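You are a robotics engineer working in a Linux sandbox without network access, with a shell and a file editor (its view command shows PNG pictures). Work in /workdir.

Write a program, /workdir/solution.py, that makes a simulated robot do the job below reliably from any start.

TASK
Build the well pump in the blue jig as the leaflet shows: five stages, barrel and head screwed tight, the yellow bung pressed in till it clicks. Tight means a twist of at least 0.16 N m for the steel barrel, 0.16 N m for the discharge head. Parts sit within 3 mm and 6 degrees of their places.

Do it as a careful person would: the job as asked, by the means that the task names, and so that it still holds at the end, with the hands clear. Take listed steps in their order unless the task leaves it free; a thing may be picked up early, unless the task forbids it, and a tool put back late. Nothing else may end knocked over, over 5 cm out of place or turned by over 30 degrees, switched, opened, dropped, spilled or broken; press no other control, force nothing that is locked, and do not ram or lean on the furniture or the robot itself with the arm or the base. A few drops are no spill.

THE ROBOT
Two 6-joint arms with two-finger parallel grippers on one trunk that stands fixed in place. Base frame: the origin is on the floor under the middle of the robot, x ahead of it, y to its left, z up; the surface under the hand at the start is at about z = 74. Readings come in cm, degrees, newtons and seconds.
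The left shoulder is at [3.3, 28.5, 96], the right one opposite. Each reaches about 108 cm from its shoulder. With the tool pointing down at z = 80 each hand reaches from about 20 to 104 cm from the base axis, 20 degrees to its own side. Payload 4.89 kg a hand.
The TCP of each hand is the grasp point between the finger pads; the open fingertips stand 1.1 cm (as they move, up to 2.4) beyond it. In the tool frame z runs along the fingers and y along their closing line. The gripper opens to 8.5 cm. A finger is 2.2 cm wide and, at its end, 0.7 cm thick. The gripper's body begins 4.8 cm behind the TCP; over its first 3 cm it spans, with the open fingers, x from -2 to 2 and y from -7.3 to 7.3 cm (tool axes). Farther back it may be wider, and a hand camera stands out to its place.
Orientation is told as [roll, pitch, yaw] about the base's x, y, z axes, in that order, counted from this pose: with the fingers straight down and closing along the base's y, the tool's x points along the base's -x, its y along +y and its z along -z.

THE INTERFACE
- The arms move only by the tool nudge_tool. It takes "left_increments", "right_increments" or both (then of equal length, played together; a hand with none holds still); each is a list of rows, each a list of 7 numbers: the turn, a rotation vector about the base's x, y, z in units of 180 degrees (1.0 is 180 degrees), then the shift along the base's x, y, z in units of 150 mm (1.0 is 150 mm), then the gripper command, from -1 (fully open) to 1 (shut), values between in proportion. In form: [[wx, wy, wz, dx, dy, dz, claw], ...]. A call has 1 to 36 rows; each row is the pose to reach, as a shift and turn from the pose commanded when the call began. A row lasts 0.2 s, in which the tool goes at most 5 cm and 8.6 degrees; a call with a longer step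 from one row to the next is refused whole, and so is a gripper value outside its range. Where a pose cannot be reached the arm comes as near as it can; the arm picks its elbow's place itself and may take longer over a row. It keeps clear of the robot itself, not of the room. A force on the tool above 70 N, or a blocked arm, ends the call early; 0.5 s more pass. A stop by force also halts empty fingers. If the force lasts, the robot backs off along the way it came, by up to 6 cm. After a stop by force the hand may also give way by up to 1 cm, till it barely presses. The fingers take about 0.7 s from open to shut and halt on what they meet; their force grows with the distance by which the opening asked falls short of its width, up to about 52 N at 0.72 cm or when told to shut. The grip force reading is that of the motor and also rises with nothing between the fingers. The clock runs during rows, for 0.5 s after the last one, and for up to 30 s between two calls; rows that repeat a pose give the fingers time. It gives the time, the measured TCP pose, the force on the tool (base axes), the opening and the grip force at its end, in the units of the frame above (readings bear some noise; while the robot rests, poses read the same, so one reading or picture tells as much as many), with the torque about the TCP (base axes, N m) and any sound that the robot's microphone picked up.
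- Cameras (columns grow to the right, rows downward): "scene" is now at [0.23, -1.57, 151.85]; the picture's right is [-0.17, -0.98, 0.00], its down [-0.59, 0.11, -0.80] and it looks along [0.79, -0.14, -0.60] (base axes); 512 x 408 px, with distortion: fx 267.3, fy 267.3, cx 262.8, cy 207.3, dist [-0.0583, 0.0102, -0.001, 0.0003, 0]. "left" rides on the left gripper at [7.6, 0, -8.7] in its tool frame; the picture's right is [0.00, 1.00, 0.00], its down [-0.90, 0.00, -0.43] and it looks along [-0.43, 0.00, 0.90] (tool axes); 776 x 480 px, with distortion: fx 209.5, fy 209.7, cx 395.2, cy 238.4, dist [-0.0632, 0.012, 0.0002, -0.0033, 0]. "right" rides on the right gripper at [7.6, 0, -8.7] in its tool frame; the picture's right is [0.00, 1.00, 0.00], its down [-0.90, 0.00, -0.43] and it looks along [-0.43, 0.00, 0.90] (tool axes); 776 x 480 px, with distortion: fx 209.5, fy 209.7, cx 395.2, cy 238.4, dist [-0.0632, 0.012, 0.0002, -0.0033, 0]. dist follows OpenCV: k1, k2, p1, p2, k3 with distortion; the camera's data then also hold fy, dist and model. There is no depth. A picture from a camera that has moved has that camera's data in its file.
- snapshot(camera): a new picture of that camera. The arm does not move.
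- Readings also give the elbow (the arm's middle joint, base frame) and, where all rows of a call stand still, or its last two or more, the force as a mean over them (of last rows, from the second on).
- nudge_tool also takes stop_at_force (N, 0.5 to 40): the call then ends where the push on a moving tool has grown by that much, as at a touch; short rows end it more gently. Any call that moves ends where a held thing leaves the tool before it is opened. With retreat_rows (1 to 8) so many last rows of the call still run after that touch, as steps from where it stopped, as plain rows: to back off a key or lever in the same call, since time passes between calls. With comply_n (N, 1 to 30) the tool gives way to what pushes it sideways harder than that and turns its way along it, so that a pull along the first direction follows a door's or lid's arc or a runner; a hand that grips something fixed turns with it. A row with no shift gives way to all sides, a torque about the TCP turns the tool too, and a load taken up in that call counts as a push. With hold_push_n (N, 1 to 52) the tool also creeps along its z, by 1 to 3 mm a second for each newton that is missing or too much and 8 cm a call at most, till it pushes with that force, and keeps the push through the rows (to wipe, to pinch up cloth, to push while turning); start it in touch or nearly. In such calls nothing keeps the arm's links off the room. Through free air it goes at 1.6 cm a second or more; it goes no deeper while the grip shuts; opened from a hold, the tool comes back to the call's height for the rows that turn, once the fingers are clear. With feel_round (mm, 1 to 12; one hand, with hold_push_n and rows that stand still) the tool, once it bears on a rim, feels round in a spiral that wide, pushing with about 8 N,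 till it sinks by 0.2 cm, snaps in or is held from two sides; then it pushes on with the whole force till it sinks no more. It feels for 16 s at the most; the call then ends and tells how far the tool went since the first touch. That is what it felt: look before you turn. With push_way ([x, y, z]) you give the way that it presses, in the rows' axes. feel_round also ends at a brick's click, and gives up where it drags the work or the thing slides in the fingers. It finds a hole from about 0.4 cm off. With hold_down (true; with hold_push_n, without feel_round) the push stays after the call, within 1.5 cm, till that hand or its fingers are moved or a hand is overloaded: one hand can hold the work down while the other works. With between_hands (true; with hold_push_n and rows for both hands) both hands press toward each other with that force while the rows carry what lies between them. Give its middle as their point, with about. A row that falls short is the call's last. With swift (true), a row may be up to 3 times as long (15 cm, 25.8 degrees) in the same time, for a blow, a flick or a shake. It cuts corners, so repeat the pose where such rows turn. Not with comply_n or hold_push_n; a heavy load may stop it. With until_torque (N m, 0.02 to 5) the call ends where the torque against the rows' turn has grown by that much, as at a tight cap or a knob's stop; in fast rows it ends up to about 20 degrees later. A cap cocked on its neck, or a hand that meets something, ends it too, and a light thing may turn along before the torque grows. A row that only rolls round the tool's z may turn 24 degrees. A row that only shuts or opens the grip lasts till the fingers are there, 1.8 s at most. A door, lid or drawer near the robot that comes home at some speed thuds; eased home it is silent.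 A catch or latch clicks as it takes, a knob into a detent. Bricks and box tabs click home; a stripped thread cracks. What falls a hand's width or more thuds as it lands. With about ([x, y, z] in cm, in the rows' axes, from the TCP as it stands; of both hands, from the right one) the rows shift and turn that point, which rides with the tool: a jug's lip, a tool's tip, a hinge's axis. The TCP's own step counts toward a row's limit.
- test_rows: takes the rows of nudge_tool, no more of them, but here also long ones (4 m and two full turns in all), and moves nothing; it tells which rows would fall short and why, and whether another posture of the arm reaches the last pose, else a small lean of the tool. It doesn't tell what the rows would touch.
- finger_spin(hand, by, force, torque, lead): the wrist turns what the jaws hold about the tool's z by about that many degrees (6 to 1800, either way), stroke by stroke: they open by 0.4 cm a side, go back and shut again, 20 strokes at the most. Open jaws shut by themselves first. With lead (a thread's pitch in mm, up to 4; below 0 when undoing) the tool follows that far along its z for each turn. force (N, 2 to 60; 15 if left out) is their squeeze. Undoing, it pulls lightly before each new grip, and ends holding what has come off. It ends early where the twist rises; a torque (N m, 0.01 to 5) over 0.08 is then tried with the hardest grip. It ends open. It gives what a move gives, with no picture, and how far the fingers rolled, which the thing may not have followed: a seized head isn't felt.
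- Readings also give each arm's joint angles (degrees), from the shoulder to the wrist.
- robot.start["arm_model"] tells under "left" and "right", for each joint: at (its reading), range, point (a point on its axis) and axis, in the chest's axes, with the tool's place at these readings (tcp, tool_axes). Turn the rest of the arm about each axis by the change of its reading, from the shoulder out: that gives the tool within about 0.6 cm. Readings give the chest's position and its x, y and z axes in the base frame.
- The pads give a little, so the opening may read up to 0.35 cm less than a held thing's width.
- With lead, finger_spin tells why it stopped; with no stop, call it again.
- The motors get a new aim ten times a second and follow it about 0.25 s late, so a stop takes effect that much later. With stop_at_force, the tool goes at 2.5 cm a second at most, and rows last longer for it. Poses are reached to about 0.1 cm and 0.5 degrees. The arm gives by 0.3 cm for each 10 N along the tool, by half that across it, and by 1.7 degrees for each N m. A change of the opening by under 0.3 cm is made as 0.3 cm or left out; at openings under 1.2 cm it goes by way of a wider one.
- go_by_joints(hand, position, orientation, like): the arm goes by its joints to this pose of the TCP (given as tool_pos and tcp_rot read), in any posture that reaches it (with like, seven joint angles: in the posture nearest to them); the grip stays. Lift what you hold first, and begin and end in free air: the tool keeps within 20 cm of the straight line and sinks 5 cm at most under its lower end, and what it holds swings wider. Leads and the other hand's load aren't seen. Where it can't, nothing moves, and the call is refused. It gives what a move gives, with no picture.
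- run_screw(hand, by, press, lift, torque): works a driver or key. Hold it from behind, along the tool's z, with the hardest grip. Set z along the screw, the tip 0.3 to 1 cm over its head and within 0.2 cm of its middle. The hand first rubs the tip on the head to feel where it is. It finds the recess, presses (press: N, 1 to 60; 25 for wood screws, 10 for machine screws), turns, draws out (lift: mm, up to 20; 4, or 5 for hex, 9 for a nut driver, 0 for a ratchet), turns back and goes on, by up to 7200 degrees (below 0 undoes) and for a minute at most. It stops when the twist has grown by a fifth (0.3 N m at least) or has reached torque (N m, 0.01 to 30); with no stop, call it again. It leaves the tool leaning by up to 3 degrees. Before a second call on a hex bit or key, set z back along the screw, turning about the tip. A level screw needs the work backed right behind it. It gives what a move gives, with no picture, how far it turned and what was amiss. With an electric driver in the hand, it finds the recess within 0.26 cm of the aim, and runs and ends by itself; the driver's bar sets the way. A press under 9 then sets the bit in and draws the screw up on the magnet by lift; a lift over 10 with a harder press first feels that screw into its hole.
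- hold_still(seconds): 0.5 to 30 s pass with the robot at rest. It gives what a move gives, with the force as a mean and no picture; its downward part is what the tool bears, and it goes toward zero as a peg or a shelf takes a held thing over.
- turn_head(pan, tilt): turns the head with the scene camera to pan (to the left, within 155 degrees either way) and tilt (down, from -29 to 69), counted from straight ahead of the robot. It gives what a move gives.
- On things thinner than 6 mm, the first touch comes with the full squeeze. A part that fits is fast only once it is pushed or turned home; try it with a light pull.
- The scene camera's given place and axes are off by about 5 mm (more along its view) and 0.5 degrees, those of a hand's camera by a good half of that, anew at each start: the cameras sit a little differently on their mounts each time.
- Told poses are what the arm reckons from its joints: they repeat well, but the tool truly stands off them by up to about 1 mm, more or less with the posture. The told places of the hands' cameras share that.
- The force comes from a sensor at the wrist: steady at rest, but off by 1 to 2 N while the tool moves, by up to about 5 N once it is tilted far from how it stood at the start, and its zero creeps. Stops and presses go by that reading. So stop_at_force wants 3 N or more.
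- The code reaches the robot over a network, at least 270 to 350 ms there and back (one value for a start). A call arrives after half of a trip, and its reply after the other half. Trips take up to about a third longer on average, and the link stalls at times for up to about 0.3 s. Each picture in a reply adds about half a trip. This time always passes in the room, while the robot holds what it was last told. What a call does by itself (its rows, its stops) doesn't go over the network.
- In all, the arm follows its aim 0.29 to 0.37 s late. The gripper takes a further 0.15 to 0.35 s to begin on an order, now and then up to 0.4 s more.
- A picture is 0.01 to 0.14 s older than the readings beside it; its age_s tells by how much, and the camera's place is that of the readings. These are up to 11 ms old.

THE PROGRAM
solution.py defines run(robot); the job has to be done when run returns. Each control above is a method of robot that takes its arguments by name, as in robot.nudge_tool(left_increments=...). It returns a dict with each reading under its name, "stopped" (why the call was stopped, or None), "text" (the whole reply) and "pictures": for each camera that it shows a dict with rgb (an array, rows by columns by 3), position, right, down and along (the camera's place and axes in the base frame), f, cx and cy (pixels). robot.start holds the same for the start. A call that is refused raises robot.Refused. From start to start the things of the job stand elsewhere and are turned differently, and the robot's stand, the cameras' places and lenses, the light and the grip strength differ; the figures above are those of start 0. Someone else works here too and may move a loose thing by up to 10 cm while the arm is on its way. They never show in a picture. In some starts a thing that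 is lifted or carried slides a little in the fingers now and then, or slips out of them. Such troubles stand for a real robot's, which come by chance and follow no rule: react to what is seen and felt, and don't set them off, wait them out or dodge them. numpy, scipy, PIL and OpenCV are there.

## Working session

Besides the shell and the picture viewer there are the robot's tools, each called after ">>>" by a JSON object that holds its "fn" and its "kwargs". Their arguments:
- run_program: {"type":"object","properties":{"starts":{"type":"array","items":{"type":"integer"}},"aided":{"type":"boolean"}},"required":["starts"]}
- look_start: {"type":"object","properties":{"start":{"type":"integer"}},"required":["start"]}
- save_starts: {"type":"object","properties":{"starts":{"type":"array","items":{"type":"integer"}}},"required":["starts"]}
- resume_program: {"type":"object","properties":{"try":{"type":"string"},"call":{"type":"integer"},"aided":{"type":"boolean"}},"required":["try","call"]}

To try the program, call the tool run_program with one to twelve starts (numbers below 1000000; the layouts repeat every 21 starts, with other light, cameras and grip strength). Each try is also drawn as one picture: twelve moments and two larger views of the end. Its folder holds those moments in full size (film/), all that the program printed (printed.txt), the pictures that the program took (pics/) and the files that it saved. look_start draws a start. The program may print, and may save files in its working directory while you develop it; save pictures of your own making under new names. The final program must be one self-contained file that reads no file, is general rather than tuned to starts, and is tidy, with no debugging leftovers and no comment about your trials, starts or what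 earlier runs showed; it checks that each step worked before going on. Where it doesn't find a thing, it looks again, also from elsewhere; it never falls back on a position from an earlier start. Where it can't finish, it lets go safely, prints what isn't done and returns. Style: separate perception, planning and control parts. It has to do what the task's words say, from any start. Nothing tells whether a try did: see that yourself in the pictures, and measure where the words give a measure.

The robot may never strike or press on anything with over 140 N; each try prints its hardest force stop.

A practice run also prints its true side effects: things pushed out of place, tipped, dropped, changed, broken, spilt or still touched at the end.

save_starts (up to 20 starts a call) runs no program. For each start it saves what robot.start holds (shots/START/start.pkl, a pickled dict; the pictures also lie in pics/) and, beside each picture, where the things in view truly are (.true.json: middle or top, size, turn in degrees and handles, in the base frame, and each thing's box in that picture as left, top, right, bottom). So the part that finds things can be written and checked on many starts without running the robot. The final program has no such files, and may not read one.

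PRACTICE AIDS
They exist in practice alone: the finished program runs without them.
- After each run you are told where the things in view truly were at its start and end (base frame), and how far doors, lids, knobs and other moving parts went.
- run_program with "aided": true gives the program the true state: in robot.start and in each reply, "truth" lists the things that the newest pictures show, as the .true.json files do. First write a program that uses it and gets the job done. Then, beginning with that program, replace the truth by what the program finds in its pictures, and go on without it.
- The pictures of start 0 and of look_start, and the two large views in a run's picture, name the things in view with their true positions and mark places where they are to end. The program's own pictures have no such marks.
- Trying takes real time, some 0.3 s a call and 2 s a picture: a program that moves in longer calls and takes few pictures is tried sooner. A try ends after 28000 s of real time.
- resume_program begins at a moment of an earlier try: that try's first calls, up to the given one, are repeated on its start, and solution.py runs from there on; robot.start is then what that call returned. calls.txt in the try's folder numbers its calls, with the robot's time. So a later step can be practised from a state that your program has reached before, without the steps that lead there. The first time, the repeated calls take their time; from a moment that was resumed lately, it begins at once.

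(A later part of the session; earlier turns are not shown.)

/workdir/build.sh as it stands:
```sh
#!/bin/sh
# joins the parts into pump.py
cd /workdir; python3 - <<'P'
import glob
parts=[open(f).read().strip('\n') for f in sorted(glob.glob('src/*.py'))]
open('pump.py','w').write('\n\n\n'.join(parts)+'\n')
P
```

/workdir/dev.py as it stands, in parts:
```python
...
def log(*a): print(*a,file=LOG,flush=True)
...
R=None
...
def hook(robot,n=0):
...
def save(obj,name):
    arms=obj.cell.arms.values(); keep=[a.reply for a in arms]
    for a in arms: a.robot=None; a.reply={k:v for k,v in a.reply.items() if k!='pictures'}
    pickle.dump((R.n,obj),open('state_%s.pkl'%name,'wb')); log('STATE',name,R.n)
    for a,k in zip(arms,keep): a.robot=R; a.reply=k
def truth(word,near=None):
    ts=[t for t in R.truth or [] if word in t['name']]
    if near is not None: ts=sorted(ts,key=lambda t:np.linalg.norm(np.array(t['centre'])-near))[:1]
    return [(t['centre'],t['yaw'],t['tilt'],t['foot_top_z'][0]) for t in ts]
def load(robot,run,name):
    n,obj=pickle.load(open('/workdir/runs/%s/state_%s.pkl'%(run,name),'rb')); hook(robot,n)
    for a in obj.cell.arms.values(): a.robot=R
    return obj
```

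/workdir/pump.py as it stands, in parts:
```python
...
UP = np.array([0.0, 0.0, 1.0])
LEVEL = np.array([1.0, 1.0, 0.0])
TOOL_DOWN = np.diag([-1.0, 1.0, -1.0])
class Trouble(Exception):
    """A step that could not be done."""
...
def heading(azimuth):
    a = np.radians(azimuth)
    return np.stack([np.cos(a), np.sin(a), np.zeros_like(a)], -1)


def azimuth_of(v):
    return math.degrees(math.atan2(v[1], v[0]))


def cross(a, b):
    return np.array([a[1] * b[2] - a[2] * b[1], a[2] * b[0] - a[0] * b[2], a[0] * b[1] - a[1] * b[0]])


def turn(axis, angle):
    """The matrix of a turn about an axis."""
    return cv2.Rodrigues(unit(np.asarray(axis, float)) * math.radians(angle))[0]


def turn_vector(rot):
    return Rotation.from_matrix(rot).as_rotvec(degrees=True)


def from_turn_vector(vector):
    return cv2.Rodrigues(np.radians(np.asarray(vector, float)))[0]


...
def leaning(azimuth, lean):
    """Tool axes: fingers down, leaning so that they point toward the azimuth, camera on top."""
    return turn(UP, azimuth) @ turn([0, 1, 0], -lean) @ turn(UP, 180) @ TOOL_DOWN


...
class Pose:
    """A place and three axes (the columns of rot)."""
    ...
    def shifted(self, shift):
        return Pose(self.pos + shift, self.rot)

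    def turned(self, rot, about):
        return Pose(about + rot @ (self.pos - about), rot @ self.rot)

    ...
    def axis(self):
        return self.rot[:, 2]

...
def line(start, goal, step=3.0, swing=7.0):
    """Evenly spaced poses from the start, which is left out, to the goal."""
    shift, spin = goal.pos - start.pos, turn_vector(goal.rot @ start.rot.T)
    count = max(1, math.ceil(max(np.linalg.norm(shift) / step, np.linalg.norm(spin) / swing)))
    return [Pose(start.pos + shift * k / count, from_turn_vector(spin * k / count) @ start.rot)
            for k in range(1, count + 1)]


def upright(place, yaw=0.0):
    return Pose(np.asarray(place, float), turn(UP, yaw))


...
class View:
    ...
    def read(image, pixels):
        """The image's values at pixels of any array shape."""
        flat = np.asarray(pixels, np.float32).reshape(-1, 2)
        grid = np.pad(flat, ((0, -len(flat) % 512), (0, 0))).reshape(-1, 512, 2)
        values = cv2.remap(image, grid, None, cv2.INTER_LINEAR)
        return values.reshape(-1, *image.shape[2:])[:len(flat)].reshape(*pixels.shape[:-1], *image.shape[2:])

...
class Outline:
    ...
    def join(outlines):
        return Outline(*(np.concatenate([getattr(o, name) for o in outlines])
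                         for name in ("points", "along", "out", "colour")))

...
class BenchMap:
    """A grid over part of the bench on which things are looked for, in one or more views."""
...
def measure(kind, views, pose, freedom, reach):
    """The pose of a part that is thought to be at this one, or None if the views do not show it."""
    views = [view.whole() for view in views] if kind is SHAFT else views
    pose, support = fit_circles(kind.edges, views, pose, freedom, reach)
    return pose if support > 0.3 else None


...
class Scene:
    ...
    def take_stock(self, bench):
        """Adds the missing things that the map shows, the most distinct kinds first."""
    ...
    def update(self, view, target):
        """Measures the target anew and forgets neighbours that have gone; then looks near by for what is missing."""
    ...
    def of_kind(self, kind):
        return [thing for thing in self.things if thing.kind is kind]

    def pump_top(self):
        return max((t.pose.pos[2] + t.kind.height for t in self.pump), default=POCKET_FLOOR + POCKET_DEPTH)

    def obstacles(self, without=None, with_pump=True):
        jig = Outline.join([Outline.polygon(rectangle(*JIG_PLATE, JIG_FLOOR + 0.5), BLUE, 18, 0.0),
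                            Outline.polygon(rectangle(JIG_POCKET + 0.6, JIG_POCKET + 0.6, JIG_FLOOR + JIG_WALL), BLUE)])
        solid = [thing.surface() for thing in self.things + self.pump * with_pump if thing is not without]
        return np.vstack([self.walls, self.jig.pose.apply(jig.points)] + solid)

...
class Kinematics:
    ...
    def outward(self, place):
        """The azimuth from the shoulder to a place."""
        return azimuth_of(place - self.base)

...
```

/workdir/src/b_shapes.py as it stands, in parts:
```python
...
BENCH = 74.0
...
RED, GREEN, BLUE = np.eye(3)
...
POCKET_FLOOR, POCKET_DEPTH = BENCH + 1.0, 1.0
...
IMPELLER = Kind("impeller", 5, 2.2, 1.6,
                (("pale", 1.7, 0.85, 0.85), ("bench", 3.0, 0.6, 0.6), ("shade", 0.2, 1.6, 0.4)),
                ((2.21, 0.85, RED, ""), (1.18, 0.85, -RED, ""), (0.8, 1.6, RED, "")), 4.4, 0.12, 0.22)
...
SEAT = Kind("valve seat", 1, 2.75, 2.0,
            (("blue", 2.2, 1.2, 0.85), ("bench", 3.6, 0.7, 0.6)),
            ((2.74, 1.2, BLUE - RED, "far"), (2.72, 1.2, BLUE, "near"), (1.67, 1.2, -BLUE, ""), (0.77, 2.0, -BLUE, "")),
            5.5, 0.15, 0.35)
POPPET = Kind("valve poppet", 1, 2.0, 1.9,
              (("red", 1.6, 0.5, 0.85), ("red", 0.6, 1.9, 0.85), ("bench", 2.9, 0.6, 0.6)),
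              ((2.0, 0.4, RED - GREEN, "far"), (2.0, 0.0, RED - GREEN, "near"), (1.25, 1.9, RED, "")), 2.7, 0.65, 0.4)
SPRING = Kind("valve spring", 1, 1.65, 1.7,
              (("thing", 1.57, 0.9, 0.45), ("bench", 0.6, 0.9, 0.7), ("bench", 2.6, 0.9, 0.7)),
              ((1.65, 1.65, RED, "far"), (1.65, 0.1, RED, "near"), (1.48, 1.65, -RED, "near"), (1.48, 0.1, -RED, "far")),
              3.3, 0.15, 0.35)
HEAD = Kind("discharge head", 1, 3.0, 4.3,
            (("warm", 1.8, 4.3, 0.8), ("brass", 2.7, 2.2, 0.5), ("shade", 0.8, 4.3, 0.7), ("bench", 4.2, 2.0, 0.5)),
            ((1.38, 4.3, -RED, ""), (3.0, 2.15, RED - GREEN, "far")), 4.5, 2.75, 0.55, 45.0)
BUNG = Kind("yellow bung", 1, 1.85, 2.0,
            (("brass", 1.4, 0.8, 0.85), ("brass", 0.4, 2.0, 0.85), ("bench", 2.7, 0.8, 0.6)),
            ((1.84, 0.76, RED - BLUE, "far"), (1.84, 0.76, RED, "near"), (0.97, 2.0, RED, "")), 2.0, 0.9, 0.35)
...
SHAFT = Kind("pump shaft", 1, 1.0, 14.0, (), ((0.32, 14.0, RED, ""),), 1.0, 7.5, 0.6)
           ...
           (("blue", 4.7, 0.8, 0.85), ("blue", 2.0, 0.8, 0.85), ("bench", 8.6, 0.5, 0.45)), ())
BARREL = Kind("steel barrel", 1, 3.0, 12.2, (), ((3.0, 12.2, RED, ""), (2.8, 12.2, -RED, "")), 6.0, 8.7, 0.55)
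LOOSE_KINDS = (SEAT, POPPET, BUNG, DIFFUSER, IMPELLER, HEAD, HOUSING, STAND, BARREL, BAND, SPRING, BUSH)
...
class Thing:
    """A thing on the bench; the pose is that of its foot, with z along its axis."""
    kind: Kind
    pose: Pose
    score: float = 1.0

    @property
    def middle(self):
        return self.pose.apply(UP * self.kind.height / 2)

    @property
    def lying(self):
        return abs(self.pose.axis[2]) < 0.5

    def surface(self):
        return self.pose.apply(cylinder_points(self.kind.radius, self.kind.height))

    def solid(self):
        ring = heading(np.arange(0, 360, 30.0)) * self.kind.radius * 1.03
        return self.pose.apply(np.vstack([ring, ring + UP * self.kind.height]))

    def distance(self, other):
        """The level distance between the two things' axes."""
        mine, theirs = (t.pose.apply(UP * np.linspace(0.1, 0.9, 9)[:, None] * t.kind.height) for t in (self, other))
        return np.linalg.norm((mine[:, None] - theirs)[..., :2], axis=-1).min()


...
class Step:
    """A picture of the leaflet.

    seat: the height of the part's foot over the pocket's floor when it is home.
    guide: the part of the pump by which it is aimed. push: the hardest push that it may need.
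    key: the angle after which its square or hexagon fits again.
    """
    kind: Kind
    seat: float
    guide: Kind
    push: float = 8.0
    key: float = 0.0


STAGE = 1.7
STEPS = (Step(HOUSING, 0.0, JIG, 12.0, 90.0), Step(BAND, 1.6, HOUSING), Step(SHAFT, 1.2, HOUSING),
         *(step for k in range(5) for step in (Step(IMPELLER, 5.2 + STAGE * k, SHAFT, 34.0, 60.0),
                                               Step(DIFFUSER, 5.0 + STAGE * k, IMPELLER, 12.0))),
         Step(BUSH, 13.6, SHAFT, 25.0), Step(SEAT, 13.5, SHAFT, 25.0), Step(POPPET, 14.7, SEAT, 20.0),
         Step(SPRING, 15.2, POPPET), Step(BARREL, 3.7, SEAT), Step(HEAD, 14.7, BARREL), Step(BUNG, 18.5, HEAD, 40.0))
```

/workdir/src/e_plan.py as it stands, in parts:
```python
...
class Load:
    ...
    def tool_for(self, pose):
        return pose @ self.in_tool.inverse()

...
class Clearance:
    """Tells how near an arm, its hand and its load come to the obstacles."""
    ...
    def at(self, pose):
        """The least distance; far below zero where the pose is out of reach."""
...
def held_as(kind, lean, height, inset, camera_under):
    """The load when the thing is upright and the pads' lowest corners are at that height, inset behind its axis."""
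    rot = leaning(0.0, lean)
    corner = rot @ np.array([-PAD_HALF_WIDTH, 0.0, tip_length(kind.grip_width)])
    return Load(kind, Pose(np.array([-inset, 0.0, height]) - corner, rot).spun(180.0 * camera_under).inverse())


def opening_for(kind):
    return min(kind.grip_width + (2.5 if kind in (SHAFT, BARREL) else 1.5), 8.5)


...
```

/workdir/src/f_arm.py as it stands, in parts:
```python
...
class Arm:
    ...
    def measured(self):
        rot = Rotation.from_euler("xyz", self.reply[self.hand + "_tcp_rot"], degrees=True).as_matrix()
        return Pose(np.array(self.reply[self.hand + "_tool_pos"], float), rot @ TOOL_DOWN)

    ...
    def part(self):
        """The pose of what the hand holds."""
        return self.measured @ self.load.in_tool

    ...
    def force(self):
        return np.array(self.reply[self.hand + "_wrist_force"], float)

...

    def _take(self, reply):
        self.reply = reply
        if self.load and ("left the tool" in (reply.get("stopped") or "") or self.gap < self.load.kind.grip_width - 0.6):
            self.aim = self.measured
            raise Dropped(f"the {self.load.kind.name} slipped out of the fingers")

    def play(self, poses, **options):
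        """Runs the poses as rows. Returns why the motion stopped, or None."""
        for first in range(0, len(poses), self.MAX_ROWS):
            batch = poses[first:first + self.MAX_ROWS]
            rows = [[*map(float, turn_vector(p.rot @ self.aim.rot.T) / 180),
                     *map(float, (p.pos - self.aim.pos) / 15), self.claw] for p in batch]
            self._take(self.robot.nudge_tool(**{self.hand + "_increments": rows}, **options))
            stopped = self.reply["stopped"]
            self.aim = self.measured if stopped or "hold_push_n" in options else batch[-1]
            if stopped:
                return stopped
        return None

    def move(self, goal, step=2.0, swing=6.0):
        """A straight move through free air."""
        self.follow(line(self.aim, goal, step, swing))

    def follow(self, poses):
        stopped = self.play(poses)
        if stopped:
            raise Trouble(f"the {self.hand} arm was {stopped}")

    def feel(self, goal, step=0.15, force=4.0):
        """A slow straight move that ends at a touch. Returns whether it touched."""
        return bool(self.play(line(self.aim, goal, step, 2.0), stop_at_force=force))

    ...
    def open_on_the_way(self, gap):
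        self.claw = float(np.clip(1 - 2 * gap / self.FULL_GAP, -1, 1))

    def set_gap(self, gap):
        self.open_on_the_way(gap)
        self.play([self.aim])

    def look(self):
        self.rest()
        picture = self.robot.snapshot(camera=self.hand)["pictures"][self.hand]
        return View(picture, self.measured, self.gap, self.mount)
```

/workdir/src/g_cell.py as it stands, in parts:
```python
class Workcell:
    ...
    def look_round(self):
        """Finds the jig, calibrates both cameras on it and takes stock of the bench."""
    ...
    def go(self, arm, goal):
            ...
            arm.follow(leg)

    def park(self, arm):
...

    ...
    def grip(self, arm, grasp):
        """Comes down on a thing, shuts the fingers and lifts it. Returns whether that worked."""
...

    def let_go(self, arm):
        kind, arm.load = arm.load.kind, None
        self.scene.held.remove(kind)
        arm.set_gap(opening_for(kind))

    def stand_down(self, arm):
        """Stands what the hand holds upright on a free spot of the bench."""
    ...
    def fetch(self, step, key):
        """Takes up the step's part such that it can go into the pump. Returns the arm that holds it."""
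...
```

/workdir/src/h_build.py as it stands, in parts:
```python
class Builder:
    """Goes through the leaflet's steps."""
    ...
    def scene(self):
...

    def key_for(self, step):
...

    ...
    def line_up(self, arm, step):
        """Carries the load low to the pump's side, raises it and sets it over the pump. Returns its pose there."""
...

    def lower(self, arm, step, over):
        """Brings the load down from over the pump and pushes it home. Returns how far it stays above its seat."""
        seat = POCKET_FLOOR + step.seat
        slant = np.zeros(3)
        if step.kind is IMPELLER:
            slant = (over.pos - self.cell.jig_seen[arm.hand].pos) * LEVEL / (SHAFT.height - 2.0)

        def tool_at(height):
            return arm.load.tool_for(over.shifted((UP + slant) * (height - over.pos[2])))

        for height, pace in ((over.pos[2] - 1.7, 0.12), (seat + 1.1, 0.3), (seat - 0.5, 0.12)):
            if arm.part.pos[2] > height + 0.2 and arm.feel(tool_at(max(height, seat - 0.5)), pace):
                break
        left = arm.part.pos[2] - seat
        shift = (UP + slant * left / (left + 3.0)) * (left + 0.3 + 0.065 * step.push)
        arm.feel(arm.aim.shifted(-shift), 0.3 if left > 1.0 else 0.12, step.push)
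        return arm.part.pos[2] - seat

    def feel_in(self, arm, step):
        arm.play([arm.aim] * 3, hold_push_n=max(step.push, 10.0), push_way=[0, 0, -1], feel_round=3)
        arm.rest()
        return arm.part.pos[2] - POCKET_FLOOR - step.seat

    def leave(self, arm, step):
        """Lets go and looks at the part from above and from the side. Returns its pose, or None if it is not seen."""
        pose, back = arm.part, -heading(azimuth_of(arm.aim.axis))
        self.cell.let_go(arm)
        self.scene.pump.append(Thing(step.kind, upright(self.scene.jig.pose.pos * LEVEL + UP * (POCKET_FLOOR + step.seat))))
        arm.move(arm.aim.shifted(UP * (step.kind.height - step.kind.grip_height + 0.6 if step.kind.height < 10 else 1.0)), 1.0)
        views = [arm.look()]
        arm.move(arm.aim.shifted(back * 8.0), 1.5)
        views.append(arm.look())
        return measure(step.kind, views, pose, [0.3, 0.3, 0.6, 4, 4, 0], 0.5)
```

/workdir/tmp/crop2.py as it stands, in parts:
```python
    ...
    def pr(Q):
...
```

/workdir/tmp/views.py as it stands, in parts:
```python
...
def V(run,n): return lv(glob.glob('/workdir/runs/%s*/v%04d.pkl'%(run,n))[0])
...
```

```bash
cd /workdir && python3 - <<'E'
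import re
def sub(f,a,b,n=1):
    s=open(f).read(); assert s.count(a)>=1,(f,a); open(f,'w').write(s.replace(a,b) if n==0 else s.replace(a,b,n))
# shapes
sub('src/b_shapes.py','''    key: the angle after which its square or hexagon fits again.
    """''','''    key: the angle after which its square or hexagon fits again.
    catch: how far over its seat it first meets its thread or its snap.
    """''')
sub('src/b_shapes.py','''    key: float = 0.0


STAGE = 1.7''','''    key: float = 0.0
    catch: float = 0.0

    @property
    def entered(self):
        """The height of the part's foot when it has gone as far as a plain push takes it."""
        return POCKET_FLOOR + self.seat + self.catch


STAGE, THREAD_LENGTH, THREAD_LEAD = 1.7, 0.45, 0.15''')
sub('src/b_shapes.py','''Step(SPRING, 15.2, POPPET), Step(BARREL, 3.7, SEAT), Step(HEAD, 14.7, BARREL), Step(BUNG, 18.5, HEAD, 40.0))''',
'''Step(SPRING, 15.2, POPPET), Step(BARREL, 3.7, SEAT, 10.0, catch=THREAD_LENGTH),
         Step(HEAD, 14.8, BARREL, 10.0, catch=THREAD_LENGTH), Step(BUNG, 18.5, HEAD, 4.0, catch=0.12))''')
sub('src/b_shapes.py','''((3.0, 12.2, RED, ""), (2.8, 12.2, -RED, "")), 6.0''','''((3.0, 12.2, RED, ""), (2.8, 12.2, -RED, "")), 6.0''')
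# planning
open('src/e_plan.py','a').write('''

def turning_range(kin, scene, tool, axis, gap):
    """The least and the greatest angle by which the tool can go round an upright axis."""
    clearance = Clearance(kin, scene.obstacles(with_pump=False), gap)

    def farthest(way, most):
        angles = np.arange(2.0, most, 2.0) * way
        clear = itertools.takewhile(lambda a: clearance.at(tool.turned(turn(UP, a), axis)) > 0.5, angles)
        return max(clear, key=abs, default=0.0)

    first = farthest(-kin.inward, 94.0)
    return sorted((first, farthest(kin.inward, 94.0 - abs(first))))
''')
# arm
sub('src/f_arm.py','''    def play(self, poses, **options):
        """Runs the poses as rows. Returns why the motion stopped, or None."""
        for first in range(0, len(poses), self.MAX_ROWS):
            batch = poses[first:first + self.MAX_ROWS]
            rows = [[*map(float, turn_vector(p.rot @ self.aim.rot.T) / 180),
                     *map(float, (p.pos - self.aim.pos) / 15), self.claw] for p in batch]
''','''    def play(self, poses, then_shut=False, **options):
        """Runs the poses as rows. Returns why the motion stopped, or None."""
        for first in range(0, len(poses), self.MAX_ROWS):
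            batch = poses[first:first + self.MAX_ROWS]
            rows = [[*map(float, turn_vector(p.rot @ self.aim.rot.T) / 180),
                     *map(float, (p.pos - self.aim.pos) / 15), self.claw] for p in batch]
            if then_shut and first + self.MAX_ROWS >= len(poses):
                self.claw = rows[-1][-1] = 1.0
''')
sub('src/f_arm.py','''    def _take(self, reply):''','''    @property
    def heard_click(self):
        return any(row.startswith("heard") and ("snap" in row or "click" in row) for row in self.reply["text"].split("\\n"))

    def twist(self, axis):
        """The torque on the tool, in N m, about the upright line through a point."""
        return self.torque[2] + cross((self.measured.pos - axis) / 100, self.force)[2]

    def _take(self, reply):''')
sub('src/f_arm.py','''    def look(self):''','''    def change_grip(self, gap, poses):
        """Opens the fingers, goes through the poses and shuts them again."""
        self.open_on_the_way(gap)
        self.play([self.aim, *poses, poses[-1], poses[-1]], then_shut=True)

    def look(self):''')
s=open('src/h_build.py').read()
head=s[:s.index('    def lower(self')]
screw='''class Screwing:
    """Turns a part that rests on its thread, stroke by stroke. Angles count from the first grip, anticlockwise."""
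    TIGHT = 0.5
    FULL_TURN = 360.0 * THREAD_LENGTH / THREAD_LEAD

    def __init__(self, arm, scene):
        self.arm, self.kind, self.axis = arm, arm.load.kind, arm.part.pos
        self.gap = self.kind.grip_width + 1.3
        self.grip = arm.aim.shifted(-UP * 0.25)
        self.low, self.high = turning_range(arm.kin, scene, self.grip, self.axis, self.gap)
        self.turned = 0.0

    @property
    def angle(self):
        return turn_vector(self.arm.aim.rot @ self.grip.rot.T)[2]

    def arc(self, goal, step):
        start = self.angle
        angles = np.linspace(start, goal, max(1, math.ceil(abs(goal - start) / step)) + 1)[1:]
        return [self.grip.turned(turn(UP, angle), self.axis) for angle in angles]

    def turn_to(self, goal, step, **options):
        """Returns whether the thread ended the turn early."""
        start = self.angle
        stopped = self.arm.play(self.arc(goal, step), **options)
        self.turned += start - self.angle
        return bool(stopped)

    def take_back(self):
        """Grips the part anew, as far back as the arm reaches and the part's flats allow."""
        room = self.high + 0.5 - self.angle
        back = room - room % self.kind.flats if self.kind.flats else room
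        if back > 5.0:
            self.arm.change_grip(self.gap, self.arc(self.angle + back, 8.0))
        if abs(self.arm.gap - self.kind.grip_width) > 0.4:
            raise Trouble(f"the fingers lost the {self.kind.name} while screwing it")

    def tighten(self):
        """Goes on by small steps while the thread resists. Returns the twist that it reached."""
        slack, twist = self.arm.twist(self.axis), 0.0
        for count in range(30):
            if twist > self.TIGHT or self.angle < self.low - 2.0 or (count > 4 and twist < 0.1):
                break
            self.turn_to(self.angle - 0.7, 0.7)
            twist = self.arm.twist(self.axis) - slack
        return twist

    def run(self):
        """Screws the part home. Returns the twist at the end, in N m."""
        self.arm.move(self.grip, 0.15)
        for _ in range(70):
            span = self.high - self.low
            if span < (self.kind.flats or 20.0) or self.turned > self.FULL_TURN + 720:
                break
            goal = self.low + (span % self.kind.flats / 2 if self.kind.flats else 0.0)
            ending = self.turned + self.angle - goal > self.FULL_TURN - 40
            step, torque = (1.5, 0.25) if ending else (7.5 if self.turned else 3.0, 0.35)
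            if goal < self.angle - 1.0 and self.turn_to(goal, step, until_torque=torque):
                twist = self.tighten()
                if twist > self.TIGHT:
                    return twist
            self.take_back()
        raise Trouble(f"the {self.kind.name} did not come tight")


'''
rest='''    def lower(self, arm, step, over):
        """Brings the load down from over the pump and pushes it in. Returns how far it stays short."""
        slant = np.zeros(3)
        if step.kind in (IMPELLER, BARREL):
            slant = (over.pos - self.cell.jig_seen[arm.hand].pos) * LEVEL / (SHAFT.height - 2.0)
        for height, pace in ((over.pos[2] - 1.7, 0.12), (step.entered + 1.1, 0.3), (step.entered - 0.5, 0.12)):
            depth = arm.part.pos[2] - max(height, step.entered - 0.5)
            if depth > 0.2 and arm.feel(arm.aim.shifted(-(UP + slant) * depth), pace):
                break
        return self.push(arm, step, step.push, slant)

    @staticmethod
    def push(arm, step, force, slant=0.0):
        left = arm.part.pos[2] - step.entered
        shift = (UP + slant * left / (left + 3.0)) * (max(left, 0.0) + 0.3 + 0.065 * force)
        arm.feel(arm.aim.shifted(-shift), 0.3 if left > 1.0 else 0.12, force)
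        return arm.part.pos[2] - step.entered

    def work_in(self, arm, step):
        """Feels round, and turns a keyed part to and fro, till it sinks. Returns how far it stays short."""
        arm.play([arm.aim] * 3, hold_push_n=max(step.push, 10.0), push_way=[0, 0, -1], feel_round=3)
        arm.rest()
        left = self.push(arm, step, step.push)
        for angle in (4.0, -8.0, 12.0, -16.0) if step.key else ():
            if left < 0.5:
                break
            raised = arm.aim.shifted(UP * 0.15)
            arm.follow([raised] + line(raised, raised.turned(turn(UP, angle), arm.part.pos), swing=2.0))
            left = self.push(arm, step, step.push)
        return left

    @staticmethod
    def click_in(arm):
        """Presses harder and harder, till the click is heard."""
        clicked, slack = arm.heard_click, arm.force[2]
        start = arm.aim
        while not clicked and arm.force[2] - slack < 56.0 and arm.aim.pos[2] > start.pos[2] - 4.5:
            arm.move(arm.aim.shifted(-UP * 0.45), 0.15)
            clicked = arm.heard_click
        arm.move(Pose(start.pos * LEVEL + UP * arm.measured.pos[2], start.rot), 0.5)
        if not clicked:
            raise Trouble(f"the {arm.load.kind.name} did not click")

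    def fit(self, arm, step):
        """Puts the load into the pump. Returns whether it went in; if not, it is stood back on the bench."""
        cell = self.cell
        over = self.line_up(arm, step)
        left = self.lower(arm, step, over)
        if left > 0.2:
            left = self.work_in(arm, step)
        if left > 0.45:
            arm.move(arm.aim.shifted(UP * (over.pos[2] + 0.5 - arm.part.pos[2])), 0.5)
            cell.stand_down(arm)
            return False
        if step.kind is SHAFT or step.kind is IMPELLER:
            self.hexagon = arm.part.yaw
        if step.kind is BUNG:
            self.click_in(arm)
        pose = upright(arm.part.pos * LEVEL + UP * (POCKET_FLOOR + step.seat), arm.part.yaw)
        if step.catch == THREAD_LENGTH:
            screwing = Screwing(arm, self.scene)
            cell.count_as_released(arm)
            print(f"{step.kind.name}: tightened with {screwing.run():.2f} N m after {screwing.turned / 360:.2f} turns")
            arm.set_gap(opening_for(step.kind))
        else:
            cell.let_go(arm)
        self.enter(step)
        self.check(arm, step, pose)
        return True

    def enter(self, step):
        self.scene.pump.append(Thing(step.kind, upright(self.scene.jig.pose.pos * LEVEL + UP * (POCKET_FLOOR + step.seat))))

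    def check(self, arm, step, pose):
        """Draws back and looks at the part from above and from the side. Returns its pose, or None if it is not seen."""
        kind, back = step.kind, -heading(azimuth_of(arm.aim.axis))
        arm.move(arm.aim.shifted(UP * (1.0 if kind is SHAFT else kind.height - kind.grip_height + 0.9)), 1.0)
        views = [arm.look()]
        arm.move(arm.aim.shifted(back * 8.0), 1.5)
        views.append(arm.look())
        return measure(kind, views, pose, [0.3, 0.3, 0.6, 4, 4, 0], 0.5)

    def after_drop(self, step):
        """Looks for the part that has fallen. Returns whether it has fallen into its place."""
        cell = self.cell
        arm = next(arm for arm in cell.arms.values() if arm.load)
        place = arm.part.pos
        cell.let_go(arm)
        views = cell.look_at(arm, place)
        if np.linalg.norm((place - self.scene.jig.pose.pos)[:2]) < 2.0 and not step.catch:
            seat = upright(cell.jig_seen[arm.hand].pos * LEVEL + UP * step.entered)
            pose = measure(step.kind, views, seat, [0.3, 0.3, 0.6, 4, 4, 0], 0.5)
            if pose is not None and np.linalg.norm(pose.pos - seat.pos) < 0.35 and step.kind is not SHAFT:
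                self.enter(step)
                return True
        self.scene.take_stock(BenchMap(views, place[:2] - 22, place[:2] + 22))
        return False

    def do(self, step):
        for _ in range(5):
            try:
                if self.fit(self.cell.fetch(step, self.key_for(step)), step):
                    return
            except Dropped as drop:
                print(drop)
                if self.after_drop(step):
                    return
        raise Trouble(f"the {step.kind.name} did not go into the pump")

    def build(self):
        self.cell.look_round()
        for step in STEPS:
            self.do(step)

    def finish(self):
        """Puts down what is still held and takes both hands away from the work."""
        cell = self.cell
        for arm in cell.arms.values() if self.scene else ():
            try:
                if arm.load and np.linalg.norm((arm.part.pos - self.scene.jig.pose.pos)[:2]) > 1.0:
                    cell.stand_down(arm)
                elif arm.claw > 0.99:
                    arm.load = None
                    arm.set_gap(arm.gap + 1.5)
                    arm.move(arm.aim.shifted(-arm.aim.axis * 7.0), 1.0)
                cell.park(arm)
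            except (Trouble, arm.robot.Refused) as trouble:
                print(f"the {arm.hand} hand stays where it is: {trouble}")


def run(robot):
    builder = Builder(robot)
    try:
        builder.build()
        print("The pump is built.")
    except (Trouble, robot.Refused) as trouble:
        done = len(builder.scene.pump) if builder.scene else 0
        print(f"Stopped: {trouble}. Not fitted: {', '.join(step.kind.name for step in STEPS[done:])}.")
    builder.finish()
'''
open('src/h_build.py','w').write(screw+head+rest)
sub('src/g_cell.py','''    def let_go(self, arm):
        kind, arm.load = arm.load.kind, None
        self.scene.held.remove(kind)
        arm.set_gap(opening_for(kind))
''','''    def count_as_released(self, arm):
        self.scene.held.remove(arm.load.kind)
        arm.load = None

    def let_go(self, arm):
        kind = arm.load.kind
        self.count_as_released(arm)
        arm.set_gap(opening_for(kind))

    def look_at(self, arm, place):
        """Rises clear of all that may lie there, and takes views of a place from three sides."""
        top = max(self.scene.pump_top() + 4.0, BENCH + 17.0)
        self.go(arm, arm.kin.raised(arm.aim, top))
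        views = []
        for swing in (20.0, 55.0, 90.0):
            azimuth = arm.kin.outward(place) + arm.kin.inward * swing
            pose = arm.kin.raised(Pose(place * LEVEL + UP * top - heading(azimuth) * 7.0, leaning(azimuth, 30.0)), 0.0)
            if Clearance(arm.kin, self.scene.obstacles(), arm.gap).at(pose) > 1.5:
                self.go(arm, pose)
                views.append(arm.look())
        return views or [arm.look()]
''')
E
./build.sh && python3 -c "import pump" && cat kinds_pickle.py && python3 - <<'E'
import sys,pickle; sys.path.insert(0,'/workdir/tmp')
from views import *
n,b=pickle.load(open('/workdir/runs/018_start0/state_head_down.pkl','rb'))
for hand in ('left','right'):
  k=b.cell.kins[hand]
  for y in (-10,-5,0,5):
    for kind,z in ((BARREL,79.15),(HEAD,90.25)):
        for lean in (35,50):
            ld=held_as(kind,lean,kind.grip_height,kind.grip_inset,False); ax=np.array([86.,y,z])
            tool=ld.tool_for(upright(ax,k.outward(ax)+k.inward*38))
            print(hand,y,kind.name[-4:],lean,turning_range(k,b.scene,tool,ax,kind.grip_width+1.3),end=' | ')
    print()
E
```

```text
import copyreg,pump
def by_name(n): return [k for k in vars(pump).values() if isinstance(k,pump.Kind) and k.name==n][0]
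copyreg.pickle(pump.Kind,lambda k:(by_name,(k.name,)))
left -10 rrel 35 [np.float64(-30.0), np.float64(36.0)] | left -10 rrel 50 [np.float64(-34.0), np.float64(36.0)] | left -10 head 35 [np.float64(-26.0), np.float64(36.0)] | left -10 head 50 [np.float64(-32.0), np.float64(36.0)] | 
left -5 rrel 35 [np.float64(-38.0), np.float64(38.0)] | left -5 rrel 50 [np.float64(-40.0), np.float64(36.0)] | left -5 head 35 [np.float64(-34.0), np.float64(38.0)] | left -5 head 50 [np.float64(-38.0), np.float64(36.0)] | 
left 0 rrel 35 [np.float64(-46.0), np.float64(38.0)] | left 0 rrel 50 [np.float64(-46.0), np.float64(36.0)] | left 0 head 35 [np.float64(-42.0), np.float64(38.0)] | left 0 head 50 [np.float64(-44.0), np.float64(36.0)] | 
left 5 rrel 35 [np.float64(-54.0), np.float64(38.0)] | left 5 rrel 50 [np.float64(-50.0), np.float64(36.0)] | left 5 head 35 [np.float64(-50.0), np.float64(38.0)] | left 5 head 50 [np.float64(-48.0), np.float64(36.0)] | 
right -10 rrel 35 [np.float64(-38.0), np.float64(54.0)] | right -10 rrel 50 [np.float64(-36.0), np.float64(56.0)] | right -10 head 35 [np.float64(-38.0), np.float64(54.0)] | right -10 head 50 [np.float64(-36.0), np.float64(52.0)] | 
right -5 rrel 35 [np.float64(-38.0), np.float64(54.0)] | right -5 rrel 50 [np.float64(-36.0), np.float64(50.0)] | right -5 head 35 [np.float64(-38.0), np.float64(50.0)] | right -5 head 50 [np.float64(-36.0), np.float64(48.0)] | 
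right 0 rrel 35 [np.float64(-38.0), np.float64(46.0)] | right 0 rrel 50 [np.float64(-36.0), np.float64(46.0)] | right 0 head 35 [np.float64(-38.0), np.float64(42.0)] | right 0 head 50 [np.float64(-36.0), np.float64(44.0)] | 
right 5 rrel 35 [np.float64(-38.0), np.float64(38.0)] | right 5 rrel 50 [np.float64(-36.0), np.float64(40.0)] | right 5 head 35 [np.float64(-38.0), np.float64(34.0)] | right 5 head 50 [np.float64(-36.0), np.float64(38.0)] | 
```

```bash
cd /workdir && sed -i 's/room = self.high + 0.5 - self.angle/room = self.high + 1.5 - self.angle/' src/h_build.py && ./build.sh && cat >> dev.py <<'E'

def watch(b):
    """logs results and saves states while a Builder works"""
    B=Builder; do,check,drop,low,work=B.do,B.check,B.after_drop,B.lower,B.work_in
    def do2(s,step):
        i=len(s.scene.pump); R.step=i; save(s,'b%d'%i); t=time.time()
        do(s,step); log('DONE',i,'real %.0f s'%(time.time()-t))
    def check2(s,arm,step,pose):
        p=check(s,arm,step,pose)
        log('RESULT',R.step,step.kind.name,arm.hand,'part',pose.pos,'seen',p and (p.pos-pose.pos,round(p.tilt,1)),truth(step.kind.name[-4:],pose.pos+UP*step.kind.height/2)); return p
    def drop2(s,step):
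        save(s,'drop%d_%d'%(R.step,R.n)); r=drop(s,step)
        print('drop',R.step,R.n,r,[(t.pose.pos,round(t.score,2)) for t in s.scene.of_kind(step.kind)][-1:],truth(step.kind.name[-4:])[:1] if step.kind.count==1 else ''); return r
    def low2(s,arm,step,over):
        l=low(s,arm,step,over); log('LEFT',R.step,'%.2f'%l); return l
    def work2(s,arm,step):
        l0=arm.part.pos[2]-step.entered; save(s,'blocked%d_%d'%(R.step,R.n)); l=work(s,arm,step); print('work',R.step,'%.2f>%.2f'%(l0,l)); return l
    B.do,B.check,B.after_drop,B.lower,B.work_in=do2,check2,drop2,low2,work2
def go(b,first=None):
    watch(b)
    try:
        if first is None: b.build()
        else:
            if first: first()
            for step in STEPS[len(b.scene.pump):]: b.do(step)
        print('BUILT')
    except (Trouble,R.Refused) as e:
        log(traceback.format_exc()); print('STOPPED',R.n,b.scene and len(b.scene.pump),e); save(b,'stopped')
    except Exception as e:
        log(traceback.format_exc()); print('ERROR',R.n,traceback.format_exc()[-400:]); save(b,'stopped'); return
    b.finish()
E
cat > solution.py <<'E'
import sys; sys.path.insert(0,'/workdir')
from dev import *
def run(robot):
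    go(Builder(hook(robot)))
E
python3 -c "
import os; os.chdir('/tmp'); import sys; sys.path.insert(0,'/workdir'); import solution"; python3 -m pyflakes pump.py 2>/dev/null | head
```

```text
(no output)
```

```bash
cd /workdir && cat > tmp/mock.py <<'E'
import sys,pickle,os; sys.path.insert(0,'/workdir/tmp'); os.chdir('/tmp')
from views import *
import dev
class Mock:
    class Refused(Exception): pass
    def __init__(s,b,view):
        s.b=b; s.pose={h:a.aim for h,a in b.cell.arms.items()}; s.r=dict(b.cell.arms['right'].reply); s.start=s.r; s.view=view; s.tot=0; s.rows=0; s.calls=0; s.width=4.5; s.limit=1e9
        s.r.update({k:v for k,v in b.cell.arms['left'].reply.items() if k.startswith('left')})
    def nudge_tool(s,**kw):
        s.calls+=1; s.r=dict(s.r); s.r['stopped']=None; s.r['text']=''
        for h in ('left','right'):
            rows=kw.get(h+'_increments')
            if not rows: continue
            p0=s.pose[h]; prev=np.zeros(7); assert len(rows)<=36
            for r in rows:
                r=np.array(r); s.rows+=1
                assert np.linalg.norm(r[3:6]-prev[3:6])*15<=5 and np.linalg.norm(turn_vector(from_turn_vector(r[:3]*180)@from_turn_vector(prev[:3]*180).T))<=8.6,(r,prev)
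                if r[6]>.99: s.tot-=(r[2]-prev[2])*180
                prev=r; s.pose[h]=Pose(p0.pos+r[3:6]*15,from_turn_vector(r[:3]*180)@p0.rot)
                if 'until_torque' in kw and s.tot>s.limit: s.r['stopped']='torque'; s.limit=s.tot; break
            s.r[h+'_finger_gap']=max((1-r[6])*4.25,s.width); s.r[h+'_torque']=[0,0,max(0,s.tot-s.limit)*.1]
            p=s.pose[h]; s.r[h+'_tool_pos']=p.pos; s.r[h+'_tcp_rot']=Rotation.from_matrix(p.rot@TOOL_DOWN.T).as_euler('xyz',degrees=True)
        return s.r
    def hold_still(s,seconds): return s.r
    def snapshot(s,camera):
        v=s.view; return {'pictures':{camera:dict(rgb=v.rgb,f=v.focal[0],fy=v.focal[1],cx=v.centre[0],cy=v.centre[1],dist=v.dist)}}
def mocked(run,name,n):
    _,b=pickle.load(open('/workdir/runs/%s/state_%s.pkl'%(run,name),'rb')); m=Mock(b,V(run,n)); R=dev.hook(m); R.step=0
    for a in b.cell.arms.values(): a.robot=R
    return b,m
if __name__=='__main__':
    b,m=mocked('018_start0','head_down',1129); arm=b.cell.arms['right']; dev.watch(b); m.limit=1072
    b.line_up=lambda arm,step: arm.part.shifted(UP*2)
    b.lower=lambda *a: 0.0
    print(b.fit(arm,STEPS[18]),m.calls,m.rows,m.tot)
    b.finish()
    b,m=mocked('018_start0','head_down',1129); arm=b.cell.arms['right']
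    print(b.work_in(arm,STEPS[3]))
    try: b.click_in(arm)
    except Trouble as e: print(e)
    print(b.after_drop(STEPS[16])); b.finish()
    b,m=mocked('018_start0','bung_over',1129); m.width=2; b.finish()
E
python3 tmp/mock.py; tail -5 /tmp/log.txt | cut -c1-150
```

```text
discharge head: tightened with 0.56 N m after 3.00 turns
56 t1588 r fit/tighten/turn_to n1 tcp [85.7  -5.86 95.06] az 67 off [0. 0. 0.] F [-0.2  1.8 -2.6] T [0.   0.   0.42] gap 4.5 51.2 
57 t1588 r fit/tighten/turn_to n2 tcp [85.69 -5.86 95.06] az 67 off [0. 0. 0.] F [-0.2  1.8 -2.6] T [0.   0.   0.49] gap 4.5 51.2 
58 t1588 r fit/tighten/turn_to n1 tcp [85.68 -5.86 95.06] az 66 off [0. 0. 0.] F [-0.2  1.8 -2.6] T [0.   0.   0.56] gap 4.5 51.2 
59 t1588 r fit/set_gap n1 tcp [85.68 -5.86 95.06] az 66 off [0. 0. 0.] F [-0.2  1.8 -2.6] T [0.   0.   0.56] gap 6.0 51.2 
60 t1588 r check2/check/move n3 tcp [85.68 -5.86 97.51] az 66 off [0. 0. 0.] F [-0.2  1.8 -2.6] T [0.   0.   0.56] gap 6.0 51.2 Traceback (most recent call last):
  File "/workdir/tmp/mock.py", line 35, in <module>
    print(b.fit(arm,STEPS[18]),m.calls,m.rows,m.tot)
          ~~~~~^^^^^^^^^^^^^^^
  File "/workdir/pump.py", line 1650, in fit
    self.check(arm, step, pose)
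    ~~~~~~~~~~^^^^^^^^^^^^^^^^^
  File "/workdir/dev.py", line 59, in check2
    p=check(s,arm,step,pose)
  File "/workdir/pump.py", line 1660, in check
    views = [arm.look()]
             ~~~~~~~~^^
  File "/workdir/dev.py", line 34, in look2
    v=look(a); d=dict(vars(v)); d['rgb']=cv2.imencode('.png',v.rgb.astype(np.uint8))[1]; d.pop('clear'); d.update(tag=where(),hand=a.hand,load=a.load,truth=R.truth,n=R.n,step=getattr(R,'__dict__').get('step'))
  File "/workdir/pump.py", line 1243, in look
    picture = self.robot.snapshot(camera=self.hand)["pictures"][self.hand]
              ~~~~~~~~~~~~~~~~~~~^^^^^^^^^^^^^^^^^^
  File "/workdir/dev.py", line 17, in g
    extra=[l for l in r['text'].split('\n') if l.strip() and not l.startswith(known) and 'joints allow a turn' not in l and 'changed by as much' not in l and k!='snapshot' and len(l)<400]
                      ~^^^^^^^^
KeyError: 'text'
```

```bash
cd /workdir && sed -i "s/return {'pictures':{camera/return {'text':'','pictures':{camera/" tmp/mock.py && python3 tmp/mock.py; tail -3 /tmp/log.txt | cut -c1-150
```

```text
discharge head: tightened with 0.56 N m after 3.00 turns
True 61 424 1078.599999999999
work 0 10.02>-2.51
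-2.510000000000005
the discharge head did not click
drop 0 27 False [] [([86.2, -5.2, 91.0], -57.0, 0, 90.2)]
False
3 t1987 r go/play2/play2 n16 tcp [ 55. -48.  98.] az 50 off [0. 0. 0.] F [-0.1 -0.3  0.1] T [0. 0. 0.] gap 3.46 52.0 
3 t1987 r park/go/play2 n16 tcp [ 55. -48.  98.] az 50 off [0. 0. 0.] F [-0.1 -0.3  0.1] T [0. 0. 0.] gap 3.46 52.0 
3 t1987 r finish/park/go n16 tcp [ 55. -48.  98.] az 50 off [0. 0. 0.] F [-0.1 -0.3  0.1] T [0. 0. 0.] gap 3.46 52.0 
```

>>> {"fn": "run_program", "kwargs": {"starts": [1,5,4,6,7,8,22,26,23,24,30,21], "aided": true}}

```text
start 1: the program ran to its end; ended at 1973 s after 852 calls; force stops 0; side effects: none; picture: runs/019_start1/film.png
truly, at the start (base frame, cm): suction housing middle [88.2, -9.5, 76.6], turned 162.0 degrees; strainer band middle [77.8, -6.0, 75.0], turned -147.0 degrees; pump shaft middle [94.5, 30.0, 81.4], turned -90.0 degrees; stage impeller middle [72.1, 17.5, 74.8], turned -35.0 degrees; stage diffuser middle [68.1, -4.4, 75.0], turned -135.0 degrees; stage impeller middle [85.3, 22.4, 74.8], turned -180.0 degrees; stage diffuser middle [76.7, -19.3, 75.0], turned -57.0 degrees; stage impeller middle [80.7, 31.0, 74.8], turned -9.0 degrees; stage diffuser middle [85.7, -40.8, 75.0], turned -53.0 degrees; stage impeller middle [95.3, 48.1, 74.8], turned -29.0 degrees; stage diffuser middle [65.3, -18.2, 75.0], turned -158.0 degrees; stage impeller middle [90.1, 37.2, 74.8], turned -159.0 degrees; stage diffuser middle [70.2, -33.3, 75.0], turned 79.0 degrees; bronze bush middle [65.3, 24.4, 74.7], turned 164.0 degrees; valve seat middle [96.7, 19.4, 75.0], turned 52.0 degrees; valve poppet middle [103.9, 38.2, 74.9], turned 111.0 degrees
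truly, at the end (base frame, cm): suction housing middle [86.0, 5.0, 77.6], turned 179.0 degrees; strainer band middle [86.0, 5.0, 77.6], turned 151.0 degrees; stage diffuser middle [86.0, 4.9, 84.3], turned -174.0 degrees; stage diffuser middle [86.0, 4.9, 86.0], turned -84.0 degrees; stage diffuser middle [86.0, 4.9, 87.7], turned -72.0 degrees; stage diffuser middle [86.0, 4.9, 82.7], turned -178.0 degrees; stage diffuser middle [86.0, 4.9, 81.0], turned 88.0 degrees; valve seat middle [86.0, 4.9, 89.5], turned -20.0 degrees; valve poppet middle [86.0, 4.9, 90.6], turned 29.0 degrees; valve spring middle [86.0, 5.0, 91.0], turned 132.0 degrees; steel barrel middle [86.0, 4.9, 84.7], turned -137.0 degrees; discharge head middle [71.0, 8.4, 76.2], turned -63.0 degrees; transit bung middle [103.1, -18.3, 75.0], turned -12.0 degrees
work 5 6.06>-0.03
work 16 1.36>-0.07
STOPPED 848 17 the steel barrel did not come tight

start 5: the simulator could not run this start; take another

start 4: the program ran to its end; ended at 2020 s after 859 calls; force stops 0; side effects: none; picture: runs/019_start4/film.png
truly, at the start (base frame, cm): suction housing middle [95.9, 4.3, 76.6], turned 89.0 degrees; strainer band middle [66.9, 8.9, 75.0], turned 39.0 degrees; pump shaft middle [94.5, 30.0, 81.4], turned -90.0 degrees; stage impeller middle [81.7, -12.3, 74.8], turned -103.0 degrees; stage diffuser middle [98.2, -39.8, 75.0], turned -161.0 degrees; stage impeller middle [85.1, 48.0, 74.8], turned 12.0 degrees; stage diffuser middle [72.5, -16.8, 75.0], turned -94.0 degrees; stage impeller middle [67.9, 28.5, 74.8], turned 23.0 degrees; stage diffuser middle [65.9, -41.5, 75.0], turned -41.0 degrees; stage impeller middle [81.0, 33.8, 74.8], turned -136.0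 degrees; stage diffuser middle [66.8, -7.9, 75.0], turned -115.0 degrees; stage impeller middle [73.7, 44.8, 74.8], turned 144.0 degrees; stage diffuser middle [85.9, -24.7, 75.0], turned -37.0 degrees; bronze bush middle [77.5, 18.9, 74.7], turned -30.0 degrees; valve seat middle [85.0, 21.9, 75.0], turned -31.0 degrees; valve poppet middle [95.0, 15.9, 74.9], turned -32.0 degrees
truly, at the end (base frame, cm): suction housing middle [86.0, 5.0, 77.6], turned 89.0 degrees; strainer band middle [86.0, 5.0, 77.6], turned -113.0 degrees; stage diffuser middle [86.0, 5.0, 86.0], turned -156.0 degrees; stage diffuser middle [86.0, 5.0, 84.3], turned -90.0 degrees; stage diffuser middle [86.0, 5.0, 81.0], turned -22.0 degrees; stage diffuser middle [86.0, 5.0, 82.7], turned -135.0 degrees; stage diffuser middle [86.0, 5.0, 87.7], turned -92.0 degrees; valve seat middle [86.0, 5.0, 89.5], turned -69.0 degrees; valve poppet middle [86.0, 4.9, 90.6], turned -67.0 degrees; valve spring middle [86.1, 5.0, 91.0], turned 31.0 degrees; steel barrel middle [86.0, 5.0, 84.7], turned -116.0 degrees; discharge head middle [92.6, -10.1, 76.2], turned 60.0 degrees; transit bung middle [84.1, -34.7, 75.0], turned 12.0 degrees
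STOPPED 855 17 the steel barrel did not come tight

start 6: the simulator could not run this start; take another

start 7: the program ran to its end; ended at 2071 s after 887 calls; force stops 0; side effects: none; picture: runs/019_start7/film.png
truly, at the start (base frame, cm): suction housing middle [85.1, -12.2, 76.6], turned -7.0 degrees; strainer band middle [76.5, -17.6, 75.0], turned -80.0 degrees; pump shaft middle [94.5, 25.0, 81.4], turned -90.0 degrees; stage impeller middle [80.7, 18.5, 74.8], turned 4.0 degrees; stage diffuser middle [97.0, -4.7, 75.0], turned 111.0 degrees; stage impeller middle [88.7, 36.4, 74.8], turned 4.0 degrees; stage diffuser middle [98.6, -22.7, 75.0], turned 66.0 degrees; stage impeller middle [111.2, 26.7, 74.8], turned 64.0 degrees; stage diffuser middle [73.4, -0.3, 75.0], turned -140.0 degrees; stage impeller middle [72.5, 33.8, 74.8], turned 113.0 degrees; stage diffuser middle [73.4, -36.6, 75.0], turned -98.0 degrees; stage impeller middle [81.1, 29.6, 74.8], turned -157.0 degrees; stage diffuser middle [77.8, -27.8, 75.0], turned -176.0 degrees; bronze bush middle [66.2, 41.1, 74.7], turned -179.0 degrees; valve seat middle [66.8, 10.5, 75.0], turned -141.0 degrees; valve poppet middle [93.8, 42.7, 74.9], turned -100.0 degrees
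truly, at the end (base frame, cm): suction housing middle [86.0, 0.0, 77.6], turned 0.0 degrees; strainer band middle [86.0, 0.0, 77.6], turned -73.0 degrees; stage diffuser middle [86.0, 0.0, 86.0], turned 70.0 degrees; stage diffuser middle [86.0, 0.0, 87.7], turned 52.0 degrees; stage diffuser middle [86.0, 0.0, 81.0], turned -157.0 degrees; stage diffuser middle [86.0, 0.0, 82.7], turned -67.0 degrees; stage diffuser middle [86.0, 0.0, 84.3], turned -180.0 degrees; valve seat middle [86.0, 0.0, 89.5], turned 178.0 degrees; valve poppet middle [86.0, 0.0, 90.6], turned -162.0 degrees; valve spring middle [86.0, 0.0, 91.0], turned 176.0 degrees; steel barrel middle [86.0, 0.0, 84.7], turned 175.0 degrees; discharge head middle [67.6, -18.3, 76.2], turned -5.0 degrees; transit bung middle [84.9, -43.0, 75.0], turned 117.0 degrees
work 17 10.29>-0.54
STOPPED 883 17 the steel barrel did not come tight

start 8: the simulator could not run this start; take another

start 22: the simulator could not run this start; take another

start 26: the simulator could not run this start; take another

start 23: the simulator could not run this start; take another

start 24: the program ran to its end; ended at 2123 s after 975 calls; force stops 0; side effects: none; picture: runs/019_start24/film.png
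truly, at the start (base frame, cm): suction housing middle [78.8, 18.3, 76.6], turned 82.0 degrees; strainer band middle [97.6, -11.5, 75.0], turned 82.0 degrees; pump shaft middle [94.5, 25.0, 81.4], turned -90.0 degrees; stage impeller middle [65.2, -10.2, 74.8], turned -12.0 degrees; stage diffuser middle [84.0, -27.4, 75.0], turned 18.0 degrees; stage impeller middle [68.6, 37.1, 74.8], turned -124.0 degrees; stage diffuser middle [66.6, -37.3, 75.0], turned -45.0 degrees; stage impeller middle [75.8, 28.5, 74.8], turned 4.0 degrees; stage diffuser middle [67.3, 3.5, 75.0], turned 173.0 degrees; stage impeller middle [89.8, 19.8, 74.8], turned -88.0 degrees; stage diffuser middle [87.6, -37.0, 75.0], turned -122.0 degrees; stage impeller middle [78.1, 9.1, 74.8], turned 77.0 degrees; stage diffuser middle [68.0, -24.3, 75.0], turned 0.0 degrees; bronze bush middle [73.7, 2.8, 74.7], turned -105.0 degrees; valve seat middle [96.3, 12.4, 75.0], turned -10.0 degrees; valve poppet middle [88.6, 12.6, 74.9], turned 53.0 degrees
truly, at the end (base frame, cm): suction housing middle [86.0, 0.0, 77.6], turned 89.0 degrees; strainer band middle [86.0, 0.0, 77.6], turned 83.0 degrees; stage diffuser middle [85.9, 0.0, 87.7], turned 33.0 degrees; stage diffuser middle [86.0, 0.0, 81.0], turned -22.0 degrees; stage diffuser middle [86.0, 0.0, 84.3], turned 169.0 degrees; stage diffuser middle [86.0, 0.0, 86.0], turned -100.0 degrees; stage diffuser middle [86.0, 0.0, 82.7], turned 11.0 degrees; valve seat middle [86.0, 0.0, 89.5], turned -46.0 degrees; valve poppet middle [85.9, 0.0, 90.6], turned 44.0 degrees; valve spring middle [85.8, 0.0, 91.0], turned 49.0 degrees; steel barrel middle [86.0, 0.0, 84.8], turned -126.0 degrees; discharge head middle [86.0, 0.0, 92.0],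 turned -135.0 degrees; transit bung middle [86.0, 0.0, 94.5], turned 87.0 degrees
steel barrel: tightened with 0.79 N m after 3.00 turns
discharge head: tightened with 0.50 N m after 3.00 turns
BUILT

start 30: the simulator could not run this start; take another

start 21: the simulator could not run this start; take another
```

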